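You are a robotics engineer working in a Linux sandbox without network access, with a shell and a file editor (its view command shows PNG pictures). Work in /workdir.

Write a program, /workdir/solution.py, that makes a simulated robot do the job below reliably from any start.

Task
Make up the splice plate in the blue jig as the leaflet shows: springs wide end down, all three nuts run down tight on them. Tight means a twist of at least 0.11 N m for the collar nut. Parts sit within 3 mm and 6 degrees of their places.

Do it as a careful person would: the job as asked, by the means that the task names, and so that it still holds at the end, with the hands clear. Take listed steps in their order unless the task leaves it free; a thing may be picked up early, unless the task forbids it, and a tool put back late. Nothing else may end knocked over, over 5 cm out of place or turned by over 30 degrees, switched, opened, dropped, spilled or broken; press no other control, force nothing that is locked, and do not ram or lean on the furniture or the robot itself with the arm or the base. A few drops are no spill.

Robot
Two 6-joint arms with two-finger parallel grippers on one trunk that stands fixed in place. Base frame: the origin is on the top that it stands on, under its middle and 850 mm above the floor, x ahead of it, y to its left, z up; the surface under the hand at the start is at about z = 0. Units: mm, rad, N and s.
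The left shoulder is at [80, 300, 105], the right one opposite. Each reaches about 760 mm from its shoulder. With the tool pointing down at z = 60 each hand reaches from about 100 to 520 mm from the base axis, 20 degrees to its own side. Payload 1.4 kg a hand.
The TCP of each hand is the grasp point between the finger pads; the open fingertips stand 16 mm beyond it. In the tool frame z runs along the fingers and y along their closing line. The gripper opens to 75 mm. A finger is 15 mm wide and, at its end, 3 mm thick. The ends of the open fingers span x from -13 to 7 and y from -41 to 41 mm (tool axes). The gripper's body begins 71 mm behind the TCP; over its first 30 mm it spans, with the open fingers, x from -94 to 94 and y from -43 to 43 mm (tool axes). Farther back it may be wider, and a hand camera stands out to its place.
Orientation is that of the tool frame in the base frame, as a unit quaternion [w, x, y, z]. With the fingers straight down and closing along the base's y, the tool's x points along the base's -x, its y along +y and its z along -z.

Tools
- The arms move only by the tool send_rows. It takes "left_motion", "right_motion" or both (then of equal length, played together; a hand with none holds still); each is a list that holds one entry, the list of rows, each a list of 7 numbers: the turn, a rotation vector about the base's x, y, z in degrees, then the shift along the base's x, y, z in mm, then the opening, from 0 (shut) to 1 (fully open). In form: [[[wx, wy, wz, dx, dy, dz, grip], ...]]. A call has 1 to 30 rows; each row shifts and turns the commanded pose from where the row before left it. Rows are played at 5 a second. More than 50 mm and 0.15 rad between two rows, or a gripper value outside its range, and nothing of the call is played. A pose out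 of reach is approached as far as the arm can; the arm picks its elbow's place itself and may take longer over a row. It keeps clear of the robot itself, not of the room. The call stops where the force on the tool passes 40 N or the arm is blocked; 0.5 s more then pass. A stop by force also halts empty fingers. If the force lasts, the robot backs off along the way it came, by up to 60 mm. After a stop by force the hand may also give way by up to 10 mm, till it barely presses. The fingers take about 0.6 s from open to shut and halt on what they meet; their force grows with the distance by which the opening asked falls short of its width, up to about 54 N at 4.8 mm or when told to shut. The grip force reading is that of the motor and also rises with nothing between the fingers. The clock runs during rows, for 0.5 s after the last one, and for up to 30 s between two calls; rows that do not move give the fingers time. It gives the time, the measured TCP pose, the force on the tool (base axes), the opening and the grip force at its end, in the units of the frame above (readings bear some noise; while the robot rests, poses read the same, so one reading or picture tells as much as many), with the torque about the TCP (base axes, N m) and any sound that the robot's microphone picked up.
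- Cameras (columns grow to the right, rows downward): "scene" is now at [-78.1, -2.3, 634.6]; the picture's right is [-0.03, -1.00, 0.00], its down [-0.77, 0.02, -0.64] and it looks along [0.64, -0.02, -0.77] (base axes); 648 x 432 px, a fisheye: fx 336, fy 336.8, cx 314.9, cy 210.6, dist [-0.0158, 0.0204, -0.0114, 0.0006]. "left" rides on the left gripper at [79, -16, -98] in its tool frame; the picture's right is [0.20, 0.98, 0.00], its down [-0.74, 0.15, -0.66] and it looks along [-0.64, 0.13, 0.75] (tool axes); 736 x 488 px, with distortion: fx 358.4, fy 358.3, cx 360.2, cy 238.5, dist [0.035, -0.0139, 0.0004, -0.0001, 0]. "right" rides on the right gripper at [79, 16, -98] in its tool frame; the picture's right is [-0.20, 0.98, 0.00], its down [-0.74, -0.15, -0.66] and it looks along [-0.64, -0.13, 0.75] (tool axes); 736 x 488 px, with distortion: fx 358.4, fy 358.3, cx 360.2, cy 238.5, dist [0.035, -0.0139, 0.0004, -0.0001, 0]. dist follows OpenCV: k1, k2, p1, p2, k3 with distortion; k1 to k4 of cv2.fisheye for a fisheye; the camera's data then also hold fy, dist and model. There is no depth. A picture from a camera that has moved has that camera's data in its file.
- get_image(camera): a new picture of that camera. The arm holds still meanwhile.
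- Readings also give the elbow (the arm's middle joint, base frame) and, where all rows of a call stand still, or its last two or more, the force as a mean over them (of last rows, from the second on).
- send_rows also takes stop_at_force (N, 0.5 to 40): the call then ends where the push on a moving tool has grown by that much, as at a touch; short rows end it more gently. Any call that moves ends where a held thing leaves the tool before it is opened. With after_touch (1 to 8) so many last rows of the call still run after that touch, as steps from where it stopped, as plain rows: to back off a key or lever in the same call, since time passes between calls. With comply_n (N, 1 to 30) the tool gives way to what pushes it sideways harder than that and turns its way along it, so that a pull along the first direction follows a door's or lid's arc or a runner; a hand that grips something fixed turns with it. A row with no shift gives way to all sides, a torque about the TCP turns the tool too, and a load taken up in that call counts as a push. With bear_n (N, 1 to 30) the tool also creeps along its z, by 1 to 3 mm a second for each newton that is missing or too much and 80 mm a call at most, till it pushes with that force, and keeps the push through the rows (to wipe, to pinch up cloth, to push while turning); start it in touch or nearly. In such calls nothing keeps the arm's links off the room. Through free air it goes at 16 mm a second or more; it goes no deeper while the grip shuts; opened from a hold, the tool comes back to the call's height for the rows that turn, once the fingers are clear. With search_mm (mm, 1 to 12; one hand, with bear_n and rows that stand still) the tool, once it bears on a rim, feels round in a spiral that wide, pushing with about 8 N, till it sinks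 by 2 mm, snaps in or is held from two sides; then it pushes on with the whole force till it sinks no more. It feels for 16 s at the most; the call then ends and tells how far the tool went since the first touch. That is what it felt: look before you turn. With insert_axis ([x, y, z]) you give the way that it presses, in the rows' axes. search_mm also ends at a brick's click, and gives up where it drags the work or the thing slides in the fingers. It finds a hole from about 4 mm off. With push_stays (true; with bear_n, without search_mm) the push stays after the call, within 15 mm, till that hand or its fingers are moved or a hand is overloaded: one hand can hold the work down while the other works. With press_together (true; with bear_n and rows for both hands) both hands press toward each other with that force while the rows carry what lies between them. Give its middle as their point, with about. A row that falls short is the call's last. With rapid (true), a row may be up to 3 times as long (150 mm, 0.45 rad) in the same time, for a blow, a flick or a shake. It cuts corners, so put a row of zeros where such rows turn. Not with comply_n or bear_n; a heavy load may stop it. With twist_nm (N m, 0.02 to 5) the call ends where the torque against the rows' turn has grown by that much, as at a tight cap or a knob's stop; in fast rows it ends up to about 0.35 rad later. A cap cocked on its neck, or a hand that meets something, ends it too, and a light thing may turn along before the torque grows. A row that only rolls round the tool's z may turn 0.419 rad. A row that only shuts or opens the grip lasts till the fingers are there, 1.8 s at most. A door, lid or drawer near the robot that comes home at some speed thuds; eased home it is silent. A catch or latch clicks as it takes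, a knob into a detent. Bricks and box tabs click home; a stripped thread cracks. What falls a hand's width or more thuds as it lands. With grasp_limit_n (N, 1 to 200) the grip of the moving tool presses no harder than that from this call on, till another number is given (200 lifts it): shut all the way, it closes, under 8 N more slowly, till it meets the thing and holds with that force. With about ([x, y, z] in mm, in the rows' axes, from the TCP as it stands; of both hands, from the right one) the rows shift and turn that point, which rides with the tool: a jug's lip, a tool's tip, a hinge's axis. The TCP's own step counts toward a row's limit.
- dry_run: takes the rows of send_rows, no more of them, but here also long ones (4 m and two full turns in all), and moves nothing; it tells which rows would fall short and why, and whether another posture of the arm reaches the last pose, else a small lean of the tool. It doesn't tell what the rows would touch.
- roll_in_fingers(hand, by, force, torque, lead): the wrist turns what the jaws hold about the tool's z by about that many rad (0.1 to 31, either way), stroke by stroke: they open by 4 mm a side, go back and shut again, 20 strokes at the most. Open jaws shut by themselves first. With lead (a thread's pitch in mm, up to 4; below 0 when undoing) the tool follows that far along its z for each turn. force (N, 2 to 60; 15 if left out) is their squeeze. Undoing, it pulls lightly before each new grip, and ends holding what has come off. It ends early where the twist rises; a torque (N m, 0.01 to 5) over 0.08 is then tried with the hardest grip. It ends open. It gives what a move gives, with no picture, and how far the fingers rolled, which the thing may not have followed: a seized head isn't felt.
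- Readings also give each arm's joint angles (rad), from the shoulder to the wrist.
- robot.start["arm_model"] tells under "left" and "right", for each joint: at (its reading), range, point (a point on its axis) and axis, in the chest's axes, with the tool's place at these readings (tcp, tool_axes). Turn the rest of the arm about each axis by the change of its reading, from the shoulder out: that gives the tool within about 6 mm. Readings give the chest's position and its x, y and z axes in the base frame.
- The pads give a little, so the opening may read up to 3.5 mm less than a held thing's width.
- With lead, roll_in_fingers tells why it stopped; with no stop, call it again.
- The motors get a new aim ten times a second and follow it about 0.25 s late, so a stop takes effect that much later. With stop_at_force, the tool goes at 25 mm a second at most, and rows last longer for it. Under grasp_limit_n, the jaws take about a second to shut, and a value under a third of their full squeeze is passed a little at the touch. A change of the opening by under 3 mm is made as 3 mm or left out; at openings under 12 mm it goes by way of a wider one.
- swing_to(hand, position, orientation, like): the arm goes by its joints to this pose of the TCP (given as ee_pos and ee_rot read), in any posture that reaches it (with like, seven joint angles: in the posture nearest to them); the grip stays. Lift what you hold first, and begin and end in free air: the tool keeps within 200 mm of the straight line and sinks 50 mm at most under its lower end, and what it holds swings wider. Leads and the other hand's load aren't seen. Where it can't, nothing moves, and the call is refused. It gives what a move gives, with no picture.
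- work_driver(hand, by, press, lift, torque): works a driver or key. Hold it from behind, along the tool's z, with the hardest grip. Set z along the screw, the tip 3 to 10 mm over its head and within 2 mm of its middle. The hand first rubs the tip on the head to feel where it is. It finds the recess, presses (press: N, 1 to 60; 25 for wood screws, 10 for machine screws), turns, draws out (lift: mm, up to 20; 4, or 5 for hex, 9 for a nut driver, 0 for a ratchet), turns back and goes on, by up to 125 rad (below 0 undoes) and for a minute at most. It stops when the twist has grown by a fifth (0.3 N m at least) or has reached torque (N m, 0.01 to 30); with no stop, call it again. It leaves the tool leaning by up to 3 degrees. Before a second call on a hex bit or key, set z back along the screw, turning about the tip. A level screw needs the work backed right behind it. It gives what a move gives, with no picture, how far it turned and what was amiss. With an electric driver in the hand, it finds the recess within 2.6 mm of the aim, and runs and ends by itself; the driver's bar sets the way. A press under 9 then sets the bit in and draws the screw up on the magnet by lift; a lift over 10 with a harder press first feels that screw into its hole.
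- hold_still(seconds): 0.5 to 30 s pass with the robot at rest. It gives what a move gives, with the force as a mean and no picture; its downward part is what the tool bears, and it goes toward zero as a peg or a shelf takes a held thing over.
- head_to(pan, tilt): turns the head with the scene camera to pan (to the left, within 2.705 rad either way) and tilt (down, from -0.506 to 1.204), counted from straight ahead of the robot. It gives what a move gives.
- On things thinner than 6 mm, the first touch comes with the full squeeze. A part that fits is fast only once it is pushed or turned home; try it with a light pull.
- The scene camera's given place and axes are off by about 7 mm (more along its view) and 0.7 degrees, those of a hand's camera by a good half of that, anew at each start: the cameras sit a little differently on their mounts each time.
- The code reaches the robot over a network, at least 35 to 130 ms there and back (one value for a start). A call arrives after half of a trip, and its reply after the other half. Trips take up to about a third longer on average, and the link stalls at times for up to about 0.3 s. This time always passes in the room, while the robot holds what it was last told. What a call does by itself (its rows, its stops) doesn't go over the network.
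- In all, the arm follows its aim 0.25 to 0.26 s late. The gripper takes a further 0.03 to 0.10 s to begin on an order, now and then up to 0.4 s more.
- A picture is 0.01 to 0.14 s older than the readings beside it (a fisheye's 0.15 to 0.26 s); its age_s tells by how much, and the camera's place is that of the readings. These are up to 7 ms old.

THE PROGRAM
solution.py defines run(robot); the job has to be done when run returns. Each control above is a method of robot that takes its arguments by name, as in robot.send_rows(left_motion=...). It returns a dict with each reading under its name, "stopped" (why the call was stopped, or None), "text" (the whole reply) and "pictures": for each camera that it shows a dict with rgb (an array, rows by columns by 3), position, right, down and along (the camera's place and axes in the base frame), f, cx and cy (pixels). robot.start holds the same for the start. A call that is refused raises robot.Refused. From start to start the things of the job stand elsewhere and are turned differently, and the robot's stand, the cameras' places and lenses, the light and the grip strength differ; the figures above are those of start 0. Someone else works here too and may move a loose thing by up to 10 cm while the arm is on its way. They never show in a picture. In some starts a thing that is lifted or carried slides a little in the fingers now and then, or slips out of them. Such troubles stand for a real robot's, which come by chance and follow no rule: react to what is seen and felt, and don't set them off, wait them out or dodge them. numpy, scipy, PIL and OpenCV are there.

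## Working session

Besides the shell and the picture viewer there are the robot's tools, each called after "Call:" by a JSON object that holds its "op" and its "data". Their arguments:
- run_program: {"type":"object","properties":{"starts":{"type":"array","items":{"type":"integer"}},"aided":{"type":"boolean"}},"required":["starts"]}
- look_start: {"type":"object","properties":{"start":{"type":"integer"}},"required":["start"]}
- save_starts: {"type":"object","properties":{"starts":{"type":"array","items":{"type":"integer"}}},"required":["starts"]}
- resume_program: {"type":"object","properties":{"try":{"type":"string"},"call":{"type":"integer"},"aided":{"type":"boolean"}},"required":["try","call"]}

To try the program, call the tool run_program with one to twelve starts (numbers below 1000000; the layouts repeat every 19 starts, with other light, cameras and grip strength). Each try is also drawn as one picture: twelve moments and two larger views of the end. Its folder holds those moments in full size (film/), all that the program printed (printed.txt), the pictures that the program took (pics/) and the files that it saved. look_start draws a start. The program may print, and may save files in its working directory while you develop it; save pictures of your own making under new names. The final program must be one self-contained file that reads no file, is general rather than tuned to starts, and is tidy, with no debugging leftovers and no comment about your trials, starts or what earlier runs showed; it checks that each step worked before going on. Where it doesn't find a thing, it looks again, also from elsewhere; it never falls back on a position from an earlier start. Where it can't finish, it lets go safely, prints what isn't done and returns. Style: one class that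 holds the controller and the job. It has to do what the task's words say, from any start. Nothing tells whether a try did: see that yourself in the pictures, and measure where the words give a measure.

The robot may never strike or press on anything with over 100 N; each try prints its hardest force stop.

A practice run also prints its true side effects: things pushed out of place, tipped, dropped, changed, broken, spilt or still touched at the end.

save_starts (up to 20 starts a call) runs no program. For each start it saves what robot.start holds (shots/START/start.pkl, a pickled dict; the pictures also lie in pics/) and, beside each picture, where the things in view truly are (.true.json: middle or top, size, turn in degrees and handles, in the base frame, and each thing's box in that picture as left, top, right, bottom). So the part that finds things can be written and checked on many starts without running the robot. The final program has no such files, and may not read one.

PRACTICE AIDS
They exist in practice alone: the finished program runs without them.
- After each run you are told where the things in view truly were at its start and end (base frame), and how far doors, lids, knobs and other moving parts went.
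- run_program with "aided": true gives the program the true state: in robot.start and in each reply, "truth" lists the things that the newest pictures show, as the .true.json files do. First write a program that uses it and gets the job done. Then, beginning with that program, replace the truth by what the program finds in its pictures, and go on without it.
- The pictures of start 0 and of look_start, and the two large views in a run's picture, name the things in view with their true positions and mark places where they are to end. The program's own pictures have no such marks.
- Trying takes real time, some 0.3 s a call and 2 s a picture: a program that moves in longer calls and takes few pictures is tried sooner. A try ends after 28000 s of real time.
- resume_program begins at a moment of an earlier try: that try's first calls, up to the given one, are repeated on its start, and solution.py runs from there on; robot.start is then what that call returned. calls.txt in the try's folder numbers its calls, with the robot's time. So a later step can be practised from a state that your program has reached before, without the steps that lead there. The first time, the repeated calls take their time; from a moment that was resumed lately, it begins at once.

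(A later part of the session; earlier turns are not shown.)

View /workdir/v/a.png

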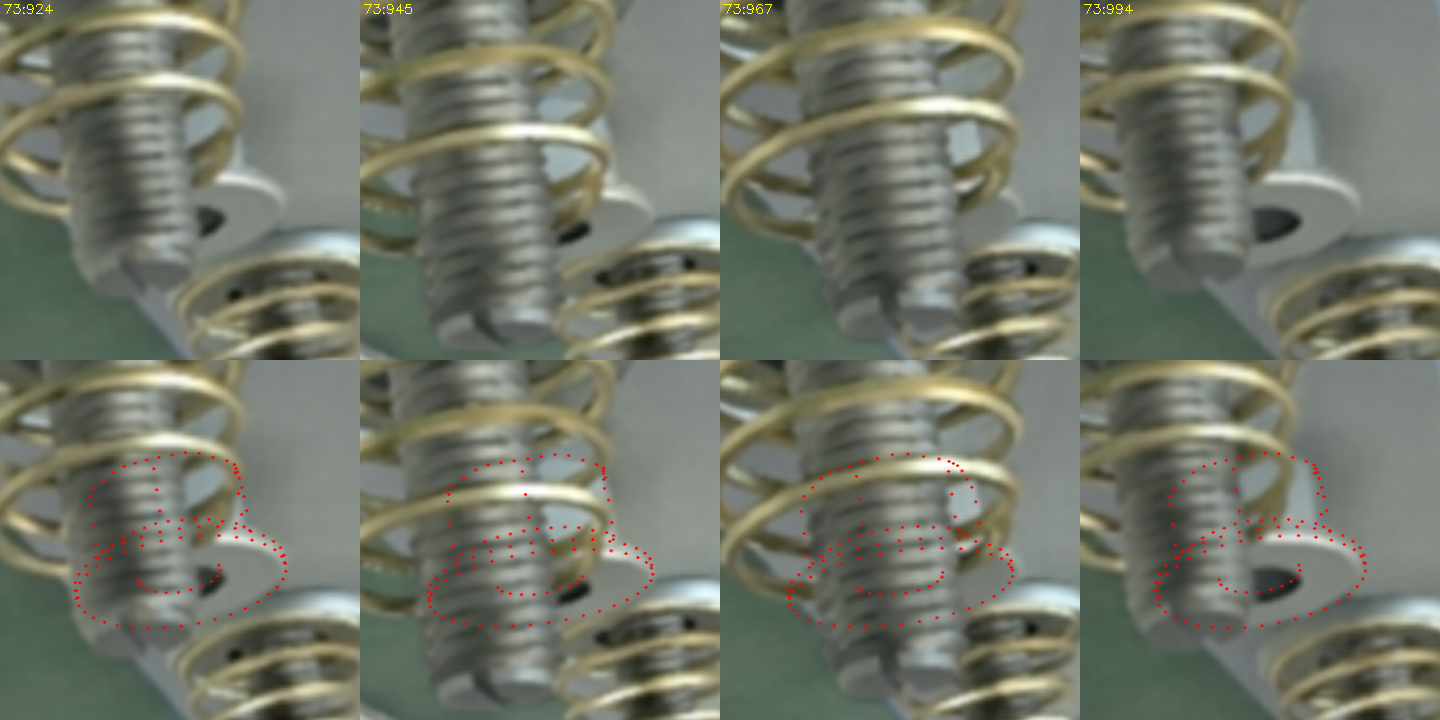

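```bash
cd /workdir; wc -l src/*.py; cat dev/build.sh; cat dev/e7.py
```

```text
    82 src/10_geometry.py
   198 src/20_shapes.py
   187 src/25_parts.py
   246 src/30_vision.py
   163 src/35_recognise.py
    72 src/40_arm.py
   135 src/50_job.py
    91 src/55_motion.py
   222 src/60_plan.py
   165 src/65_moves.py
   106 src/70_measure.py
   179 src/75_handle.py
    67 src/80_nuts.py
   115 src/85_job.py
  2028 total
#!/bin/bash
# build.sh [experiment file]: concatenates src (+ experiment) into solution.py
cd /workdir
cat src/*.py > /tmp/sol.py
if [ -n "$1" ]; then cat dev/devjob.py "$1" >> /tmp/sol.py; fi
python -c "import ast;ast.parse(open('/tmp/sol.py').read())" && cp /tmp/sol.py solution.py && wc -l solution.py
def main(R, job):
    job.work(); R.get_image(camera='scene')
```

```bash
cd /workdir/src; cat 10_geometry.py 20_shapes.py 25_parts.py
```

```text
"""Make up the splice plate in the blue jig: bolts, plate, washers, springs, nuts.

Everything is planned in the jig's frame: the origin lies on the bench under the middle pocket,
x points to the leaflet, y along the jig and z up. Lengths are in mm, angles in degrees unless
they are joint angles, and poses are 4 x 4 matrices. The arms' readings are several mm and degrees
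off, so a joint-space correction is learned from the hand cameras' views of the jig and the board,
and every part is measured by fitting its outline to a close picture before it is gripped or set in.
"""
from contextlib import suppress
from functools import lru_cache, partial
from itertools import groupby, product
from types import SimpleNamespace

import cv2
import numpy as np
from scipy.spatial.transform import Rotation

EX, EY, EZ = np.eye(3)


# ------------------------------------------------------------------------------------- geometry

def turn(axis, degrees):
    """The rotation matrix for a turn about a unit axis."""
    return Rotation.from_rotvec(np.multiply(axis, degrees), degrees=True).as_matrix()


def pose_of(position=(0, 0, 0), rotation=np.eye(3)):
    pose = np.eye(4)
    pose[:3, :3], pose[:3, 3] = rotation, position
    return pose


def inverse(pose):
    return pose_of(-pose[:3, 3] @ pose[:3, :3], pose[:3, :3].T)


def apply(pose, points):
    return np.asarray(points, float) @ pose[:3, :3].T + pose[:3, 3]


def shifted(pose, shift):
    return pose_of(pose[:3, 3] + shift, pose[:3, :3])


def backed(pose, distance):
    """A tool pose drawn back along its fingers."""
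    return shifted(pose, -distance * pose[:3, 2])


def nudged(pose, step):
    """The pose after a step: a shift and a rotation vector about the pose's own origin."""
    return pose_of(pose[:3, 3] + step[:3], turn(step[3:], 1) @ pose[:3, :3])


def step_between(start, end):
    rotation = Rotation.from_matrix(end[:3, :3] @ start[:3, :3].T)
    return np.r_[end[:3, 3] - start[:3, 3], rotation.as_rotvec(degrees=True)]


def unit(vectors):
    return vectors / np.maximum(np.linalg.norm(vectors, axis=-1, keepdims=True), 1e-9)


def lean_of(pose):
    """How far the pose's z axis is from straight up."""
    return np.degrees(np.arccos(np.clip(pose[2, 2], -1, 1)))


def bearing(vector):
    return np.degrees(np.arctan2(vector[1], vector[0]))


def wrapped(degrees, period=360):
    return (degrees + period / 2) % period - period / 2


def gap(first, second):
    """The level distance between two poses."""
    return np.linalg.norm(first[:2, 3] - second[:2, 3])


# --------------------------------------------------------------------------------------- shapes
# An edge list has a row for each point on an edge: its place and the edge's direction there.
# A solid is a function that tells how far points lie outside a body (below zero inside it).

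def polyline(corners, spacing, closed=False):
    corners = np.array(corners, float)
    rows = []
    for start, end in zip(corners, np.roll(corners, -1, 0) if closed else corners[1:]):
        count = max(1, round(np.linalg.norm(end - start) / spacing))
        along = (np.arange(count)[:, None] + 0.5) / count
        rows.append(np.c_[start + along * (end - start), np.tile(unit(end - start), (count, 1))])
    return np.vstack(rows)


def rectangle(x, y, half_x, half_y, z, spacing):
    """A level rectangle, anticlockwise seen from above."""
    return polyline([(x + i * half_x, y + j * half_y, z) for i, j in ((-1, -1), (1, -1), (1, 1), (-1, 1))],
                    spacing, closed=True)


def circle(radius, z, count):
    angle = np.arange(count) * 2 * np.pi / count
    cos, sin, zero = np.cos(angle), np.sin(angle), np.zeros(count)
    return np.c_[radius * cos, radius * sin, zero + z, -sin, cos, zero]


def flanks(radius, bottom, top, eye, spacing=2.0):
    """The two lines that bound an upright cylinder as seen from the eye."""
    angles = np.arctan2(eye[1], eye[0]) + np.array([-1, 1]) * np.arccos(min(1, radius / (np.hypot(*eye[:2]) + 1e-6)))
    return np.vstack([polyline([(radius * np.cos(angle), radius * np.sin(angle), z) for z in (bottom, top)], spacing)
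                      for angle in angles])


def placed(pose, edges):
    return np.c_[apply(pose, edges[:, :3]), edges[:, 3:] @ pose[:3, :3].T]


def box(points, half_x, half_y, bottom, top, x=0.0, y=0.0):
    return np.maximum(np.maximum(np.abs(points[..., 0] - x) - half_x, np.abs(points[..., 1] - y) - half_y),
                      np.maximum(bottom - points[..., 2], points[..., 2] - top))


def tube(points, outer, inner, bottom, top):
    radius = np.hypot(points[..., 0], points[..., 1])
    return np.maximum(np.maximum(radius - outer, inner - radius),
                      np.maximum(bottom - points[..., 2], points[..., 2] - top))


def unhidden(edges, eye, solid, depth):
    """The edges whose line of sight to the eye does not pass through a solid within depth."""
    path = edges[:, None, :3] + np.geomspace(0.8, depth, 22)[:, None] * unit(eye - edges[:, :3])[:, None]
    return edges[solid(path).min(1) > -0.25]


# The fixtures.

BOARD_TOP, JIG_TOP, FRAME_TOP, POCKET_FLOOR, PITCH = 12.0, 27.8, 36.0, 26.0, 100.0
BOLT_TOP, PLATE_SEAT = POCKET_FLOOR + 52, 37.0
BOARD_X, BOARD_Y = (-100.0, 290.0), 425.0
POCKETS = (PITCH, 0.0, -PITCH)
STRIP_TOP, BLOCK_TOP, BATTEN_TOP = 18.0, 21.0, 24.0
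GROUND_HEIGHTS = (0.0, BOARD_TOP, STRIP_TOP, BLOCK_TOP, POCKET_FLOOR + 1, BATTEN_TOP + 6, FRAME_TOP, PLATE_SEAT + 6)
# The wooden blocks, battens and strips that are fixed to the board: x, y, half sizes and top.
RESTS = ([(0, y, 24, 10, BLOCK_TOP) for y in (-255, -320, -385)] + [(0, y, 34, 6, BATTEN_TOP) for y in (233, 353)]
         + [(x, 320, 3, 90, STRIP_TOP) for x in (90.5, 109.5)])
# The rounded edges of the steel frames and of the jig's base show this far from their tops and bottoms.
BEVEL, ROUNDING = 1.1, 2.7
LEAFLET_FOOT, LEAFLET_BACK, LEAFLET_SIDE, LEAFLET_TOP, LEAFLET_SLOPE = 96.0, 290.0, 210.0, 277.0, 0.506


def leaflet_solid(points):
    x, y, z = np.moveaxis(points, -1, 0)
    front = (LEAFLET_FOOT + LEAFLET_SLOPE * (z - BOARD_TOP) - x) / np.hypot(1, LEAFLET_SLOPE)
    return np.maximum(np.maximum(np.abs(y) - LEAFLET_SIDE, z - LEAFLET_TOP), np.maximum(x - LEAFLET_BACK, front))


def jig_solid(points):
    frames = [np.maximum(box(points, 20, 30, 0, FRAME_TOP, y=y), -box(points, 7, 18, POCKET_FLOOR, 99, y=y))
              for y in POCKETS]
    return np.min([box(points, 35.4, 135, 0, POCKET_FLOOR + 1), *frames], 0)


def board_solid(points):
    return np.minimum(points[..., 2], box(points, np.ptp(BOARD_X) / 2, BOARD_Y, -99, BOARD_TOP, np.mean(BOARD_X)))


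def about_board(points):
    """The space over and round the board in which loose parts are looked for."""
    return box(points, np.ptp(BOARD_X) / 2 + 50, BOARD_Y + 90, -999, 999, np.mean(BOARD_X) - 28)


def clutter_solid(points):
    """The rest of the bench, where tools and spare parts lie; beside the leaflet it begins farther out."""
    free = np.minimum(about_board(points), box(points, 108, 615, -999, 999, 203))
    return np.maximum(-free, points[..., 2] - 105)


def rests_solid(points):
    return np.min([box(points, half_x, half_y, 0, top, x, y) for x, y, half_x, half_y, top in RESTS], 0)


def fixtures_solid(points):
    return np.min([board_solid(points), rests_solid(points), jig_solid(points)], 0)


def board_edges():
    edges = rectangle(np.mean(BOARD_X), 0, np.ptp(BOARD_X) / 2 - 0.4, BOARD_Y - 0.4, BOARD_TOP - 0.3, 7)
    return edges[(edges[:, 0] < BOARD_X[1] - 1) | (np.abs(edges[:, 1]) > LEAFLET_SIDE + 40)]


def facing(edges, eye):
    """Which edges of an anticlockwise outline have the eye on their outer side."""
    return (np.cross(edges[:, 3:], EZ) * (eye - edges[:, :3])).sum(1) > 0


def blue_edges(eye):
    """The borders of the jig's blue as seen from the eye, with the blue to their left."""
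    rim = rectangle(0, 0, 36, 135, JIG_TOP - ROUNDING, 5)
    rim[facing(rim, eye), 2] = BOARD_TOP + ROUNDING
    frames = np.vstack([rectangle(0, y, 20.1, 30, FRAME_TOP - BEVEL, 3) for y in POCKETS])
    frames[:, 3:] *= -1
    return np.vstack([rim, frames])


def jig_edges(eye):
    shoulder = rectangle(0, 0, 35.4, 135, JIG_TOP - BEVEL, 5)
    inner = [rectangle(0, y, *size) for y in POCKETS
             for size in ((7.95, 18.9, FRAME_TOP - BEVEL, 3), (20.1, 30, JIG_TOP - BEVEL, 6))]
    return np.vstack([blue_edges(eye), shoulder[facing(shoulder, eye)], *inner])


def fixture_edges():
    """All that the board and the jig show by themselves."""
    edges = [board_edges(), jig_edges(EZ)] + [rectangle(0, 0, 36, 135, BOARD_TOP + z, 6) for z in (0, ROUNDING)]
    edges += [rectangle(*rest[:4], z, 4) for rest in RESTS for z in (BOARD_TOP, rest[4])]
    edges += [rectangle(0, y, 6.4, 17.4, z, 3) for y in POCKETS for z in (POCKET_FLOOR, FRAME_TOP - 4)]
    edges += [placed(pose_of((x, y + aside, 0)), circle(3, FRAME_TOP, 8))
              for x, y, aside in product((-14.5, 14.5), POCKETS, (-24, 24))]
    return np.vstack(edges)


# The hand, in the tool frame.

FINGER_Z = np.array([-60.0, -48.0, -30.0, -11.0, 0.0, 15.0, 16.0])
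FINGER_OUTER = np.array([24.0, 23.5, 16.1, 8.1, 5.95, 3.3, 3.1])
FINGER_INNER = 3.9 * (16 - FINGER_Z) / 68 - 0.4
FINGER_FAR = np.array([-70.0, -62.0, -46.5, -29.9, -20.3, -4.1, -3.0])
FINGER_NEAR, FINGER_TIP, FULL_OPENING = 7.0, 17.5, 75.0


def finger_edges(opening):
    """The edges of both fingers that their own camera sees."""
    edges, tip = [], FINGER_Z[-1]
    for side in (-1, 1):
        inner, outer = side * (opening / 2 + FINGER_INNER), side * (opening / 2 + FINGER_OUTER)
        near = np.full(len(FINGER_Z), FINGER_NEAR)
        edges += [polyline(np.c_[near, outer, FINGER_Z][1:6], 2.5),
                  polyline(np.c_[near, inner, FINGER_Z][[1, 5]], 3),
                  polyline(np.c_[FINGER_FAR, inner, FINGER_Z][[3, 4, 6]], 2.5),
                  polyline([(FINGER_FAR[-1], inner[-1], tip), (FINGER_NEAR - 2, inner[-1], tip)], 1.5),
                  polyline([(FINGER_NEAR, inner[-1], tip), (FINGER_NEAR, outer[-1], tip)], 1.5)]
    return np.vstack(edges)


def finger_corners(opening, side):
    """One finger's four long edges, each as a row of points."""
    return np.array([np.c_[x, side * (opening / 2 + y), FINGER_Z]
                     for x in (np.full(len(FINGER_Z), FINGER_NEAR), FINGER_FAR) for y in (FINGER_INNER, FINGER_OUTER)])


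def finger_solid(points, opening):
    x, y, z = np.moveaxis(points, -1, 0)
    far, inner, outer = (np.interp(z, FINGER_Z, line) for line in (FINGER_FAR, FINGER_INNER, FINGER_OUTER))
    side = np.abs(y) - opening / 2
    return np.max([z - FINGER_Z[-1], x - FINGER_NEAR, far - x, inner - side, side - outer], 0)


def hand_solid(points, opening):
    return np.min([finger_solid(points, opening), box(points, 52, 43, -200, -64, -42),
                   box(points, 26, 38, -125, -73, 70), box(points, 52, opening / 2 + 26, -80, -58, -42)], 0)


@lru_cache(None)
def hand_points(opening):
    """Points on the fingers, the gripper's body and its camera, to keep them off things."""
    def block(*ranges):
        return np.stack(np.meshgrid(*[np.linspace(*limits) for limits in ranges]), -1).reshape(-1, 3)

    fingers = []
    for z in (FINGER_TIP, 9, 0, -11, -22, -34, -46, -60):
        far, inner, outer = (np.interp(z, FINGER_Z, line) for line in (FINGER_FAR, FINGER_INNER, FINGER_OUTER))
        across = block((far, FINGER_NEAR, 2 + int((FINGER_NEAR - far) / 13)), (inner, outer, 2), (z, z, 1))
        fingers += [(across + [0, opening / 2, 0]) * [1, side, 1] for side in (-1, 1)]
    return np.vstack(fingers + [block((-94, 10, 7), (-43, 43, 6), (-100, -62, 2)),
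                                block((45, 96, 4), (-38, 38, 5), (-125, -73, 2)),
                                block((-78, -8, 2), (-35, 35, 2), (-200, -135, 3))])


# The parts. Each has its origin in the middle of its underside and its z axis upward when it is set in.

def bolt_solid(points):
    return np.minimum(box(points, 16, 5.8, 0, 9.5), tube(points, np.minimum(5.8, 56 - points[..., 2]), -9, 0, 52))


def bolt_edges(eye):
    arc = np.radians(np.linspace(180, 90, 5))
    half = np.vstack([np.c_[6 * np.cos(arc) - 11, 6 * np.sin(arc)], (17, 6)])
    edges = [polyline(np.c_[np.vstack([half, -half]), np.full(12, z)], 2, closed=True) for z in (0, 9.5)]
    edges += [polyline([(*corner, 0), (*corner, 9.5)], 2) for corner in (half[-1], -half[-1])]
    brim = circle(5.9, 49.9, 16)
    brim = brim[brim[:, :2] @ unit(eye - EZ * 50)[:2] < 2]
    return np.vstack(edges + [flanks(5.9, 13, 50, eye), brim, circle(4.6, 52, 16)])


def plate_solid(points):
    holes = np.min([box(points, 9.2, 6.55, -9, 15, x) for x in POCKETS], 0)
    return np.maximum(box(points, 125, 24, 0, 6), -holes)


def plate_edges(_eye):
    return np.vstack([rectangle(0, 0, 125.2, 24.35, z, 4) for z in (0, 6)]
                     + [rectangle(x, 0, 9.2, 6.55, z, 2) for x in POCKETS for z in (0, 6)])


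def washer_solid(points):
    return tube(points, np.interp(points[..., 2], [2.1, 3.1], [18, 17]), 8.4, 0, 2.4)


def washer_edges(_eye):
    return np.vstack([circle(18, 0, 44), circle(18, 2.5, 44), circle(17.3, 3.5, 44), circle(8.4, 0, 28),
                      circle(8.4, 2.6, 28)])


def spring_solid(points):
    return tube(points, 16 - 0.18 * points[..., 2], 13.6 - 0.18 * points[..., 2], 0, 22)


def spring_edges(eye):
    """Those borders of the coil's wire that stand out against the background."""
    turns = np.linspace(0, 4.78, 330)
    radius, z = np.interp(turns, [0, 4.78], [14.85, 10.45]), np.interp(turns, [0.72, 4.06], [1.1, 21.2])
    wire = np.c_[radius * np.cos(2 * np.pi * turns), radius * np.sin(2 * np.pi * turns), z]
    rays, along = unit(wire - eye), unit(wire[2::2] - wire[:-2:2])
    aside = unit(np.cross(along, rays[1:-1:2]))
    points, along, aside = np.tile(wire[1:-1:2], (2, 1)), np.tile(along, (2, 1)), np.vstack([aside, -aside])
    nearest = np.minimum((unit(points + 1.8 * aside - eye) @ rays.T).max(1), 1)
    free = np.sqrt(2 - 2 * nearest) * np.linalg.norm(points - eye, axis=1) > 1.6
    return np.c_[points + aside, along][free]


def nut_solid(points):
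    z = points[..., 2]
    flats = np.abs(points[..., :2] @ [[0, 0.866, 0.866], [1, 0.5, -0.5]]).max(-1) - 9
    bore = np.interp(z, [0, 1, 11.7, 13], [6.2, 5, 5, 6.2])
    return np.minimum(tube(points, np.interp(z, [1, 4.2], [13, 9]), bore, 0, 4.2),
                      np.maximum(flats, tube(points, 22 - np.maximum(z, 11.6), bore, 0, 13)))


def nut_edges(_eye):
    rim = circle(1, 0, 12)[:, :2] * np.tile([10.4, 9.0], 6)[:, None]
    edges = [polyline(np.c_[rim, np.tile(z, 6)], 2, closed=True) for z in ((3.6, 4.2), (11.6, 12.75))]
    edges += [polyline([(*corner, 3.6), (*corner, 11.6)], 2.5) for corner in rim[::2]]
    return np.vstack(edges + [circle(13, 0, 36), circle(13, 1.1, 36), circle(5.05, 11.7, 20), circle(5.05, 1.3, 20)])


def attitudes(*families):
    """The ways a part may lie, from (tilt, step between the tilt's directions, turns about its own axis)."""
    return [[turn(EZ, direction) @ turn(EX, tilt) @ turn(EZ, own) for direction in range(0, 360, step) for own in turns]
            for tilt, step, turns in families]


def hold(width, step, level, bite, depth, cost=0.0, leans=range(-45, 46, 5)):
    """A way to grip a part across this width, every step degrees round it and at these leans to its axis.

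    The level of the part lies a bite behind the fingertips, which go at most depth below that level.
    """
    return SimpleNamespace(width=width, step=step, level=level, bite=bite, depth=depth, cost=cost, leans=leans)


# Each kind of part:
# - looks the same after a turn of repeat degrees, and is squeezed with that many N;
# - lies in one of its attitudes (the first is upright), or propped on something;
# - enters its place at the height mouth, twisted to and fro by twist if it sticks, and rests at seat;
# - is set in with the width of its first hold, and with the tool leaning by most_lean at most;
# - is set right if it then lies more than slack beside its place;
# - comes to stand when let go at one of the tilts rights_from, and lies on its side at the tilt side.

BOLT = SimpleNamespace(
    name='bolt', count=3, solid=bolt_solid, edges=bolt_edges, height=52, repeat=180, squeeze=50,
    attitudes=attitudes((0, 360, range(0, 180, 12)), (90, 12, [0]), (104, 15, [90])),
    propped=attitudes((72, 20, [0]), (108, 20, [0]), (22, 30, [90])),
    mouth=FRAME_TOP, twist=4, seat=POCKET_FLOOR, most_lean=0, slack=1.7, rights_from=[0], side=90,
    holds=[hold(11.5, 15, 27, 8, 10, 0, range(-100, 101, 5)),
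           hold(11.5, 15, 41, 6, 20, 4, [*range(-135, -5, 5), *range(10, 151, 5)])])
PLATE = SimpleNamespace(
    name='plate', count=1, solid=plate_solid, edges=plate_edges, height=6, repeat=180, squeeze=200, attitudes=[],
    mouth=BOLT_TOP, twist=0.7, seat=PLATE_SEAT, most_lean=30, slack=1.8, rights_from=[],
    holds=[hold(48, 180, 3, 6, 8), hold(48, 180, 3, 2.7, 2.7, 6)])
WASHER = SimpleNamespace(
    name='washer', count=3, solid=washer_solid, edges=washer_edges, height=3, repeat=15, squeeze=20,
    attitudes=attitudes((0, 360, [0])), propped=attitudes((22, 40, [0])),
    mouth=BOLT_TOP, twist=0, seat=PLATE_SEAT + 6, most_lean=25, slack=2.4, rights_from=[0], side=None,
    holds=[hold(36, 15, 1.5, 4, 6), hold(36, 15, 1.5, 1.2, 1.2, 6)])
SPRING = SimpleNamespace(
    name='spring', count=3, solid=spring_solid, edges=spring_edges, height=22, repeat=15, squeeze=15,
    attitudes=attitudes((0, 45, [0]), (102, 20, [0, 180]), (180, 60, [0])), propped=attitudes((30, 30, [0, 120, 240])),
    mouth=BOLT_TOP, twist=0, seat=PLATE_SEAT + 9, most_lean=25, slack=2.1,
    rights_from=[0, 15, -15, 30, -30], side=102, holds=[hold(30, 15, 8, 5, 5.5, 0, range(-175, 181, 5))])
NUT = SimpleNamespace(
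    name='nut', count=3, solid=nut_solid, edges=nut_edges, height=13, repeat=60, squeeze=25,
    attitudes=attitudes((0, 360, [0, 15, 30, 45]), (180, 360, [0, 20, 40]), (110, 15, [0])),
    propped=attitudes((37, 30, [0, 30]), (145, 40, [0])),
    mouth=BOLT_TOP, twist=0, seat=BOLT_TOP - 0.5, most_lean=0, rights_from=[0, 20, -20, 40, -40], side=110,
    holds=[hold(19, 60, 8.5, 3.5, 3.8), hold(20, 15, 8.5, 3.5, 3.8, 7),
           hold(26, 30, 0.5, 3.5, 7, 0, [*range(-175, -55, 5), *range(60, 181, 5)])])
PLATE_UNDERSIDE = np.array(list(product(range(-120, 121, 4), range(-20, 21, 5), [0])))
STEPS = (BOLT, PLATE, WASHER, SPRING, NUT)
NOTHING = SimpleNamespace(kind=None, match=0.0)
TRACE, FAINT, FAIR, SURE = 0.26, 0.33, 0.45, 0.55
THREAD_LEAD, NUT_DOWN, TIGHT = 1.75, SPRING.seat + SPRING.height, 0.18


@lru_cache(None)
def outermost(edges_of):
    """The points on a part's edges as seen from two sides."""
    return np.vstack([edges_of(EX * 999)[:, :3], edges_of(EY * 999)[:, :3]])


@lru_cache(None)
def skin(edges_of):
    """A sparse set of points on a part."""
    points = outermost(edges_of)
    return points[np.unique(np.round(points / 5), axis=0, return_index=True)[1]]


def points_on(thing):
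    return apply(thing.pose, skin(thing.kind.edges))


def without(things, one):
    return [thing for thing in things if thing is not one]


def middle(kind, pose):
    return apply(pose, EZ * kind.height / 2)


def clash(thing, other):
    """Whether two things that were seen cannot both be there."""
    if PLATE in (thing.kind, other.kind):
        return thing.kind is other.kind
    return np.linalg.norm(middle(thing.kind, thing.pose) - middle(other.kind, other.pose)) < 21


def on_jig(thing):
    return jig_solid(np.r_[middle(thing.kind, thing.pose)[:2], BOARD_TOP]) < 0


def entry_height(kind):
    """The height of a part's underside below which its pocket or bolt holds it."""
    return max(kind.mouth - 4, kind.seat + 4.5)


def has_entered(thing, place):
    x, y, z = thing.pose[:3, 3]
    return lean_of(thing.pose) < 6 and np.hypot(x, y - place) < 7 and z < entry_height(thing.kind)


def sits(thing, place, leeway):
    """Whether a part other than a nut is home."""
    x, y, z = thing.pose[:3, 3]
    return (thing.kind is not NUT and has_entered(thing, place) and z < thing.kind.seat + 3
            and np.hypot(x, y - place) < thing.kind.slack + leeway)


def promising(thing):
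    """Whether a thing that was seen is worth going on with, rather than looking for another."""
    return thing.failures < 3 or thing.match > SURE


def lowest(kind, pose):
    """The height of a part's lowest point."""
    return apply(pose, outermost(kind.edges))[:, 2].min()
```

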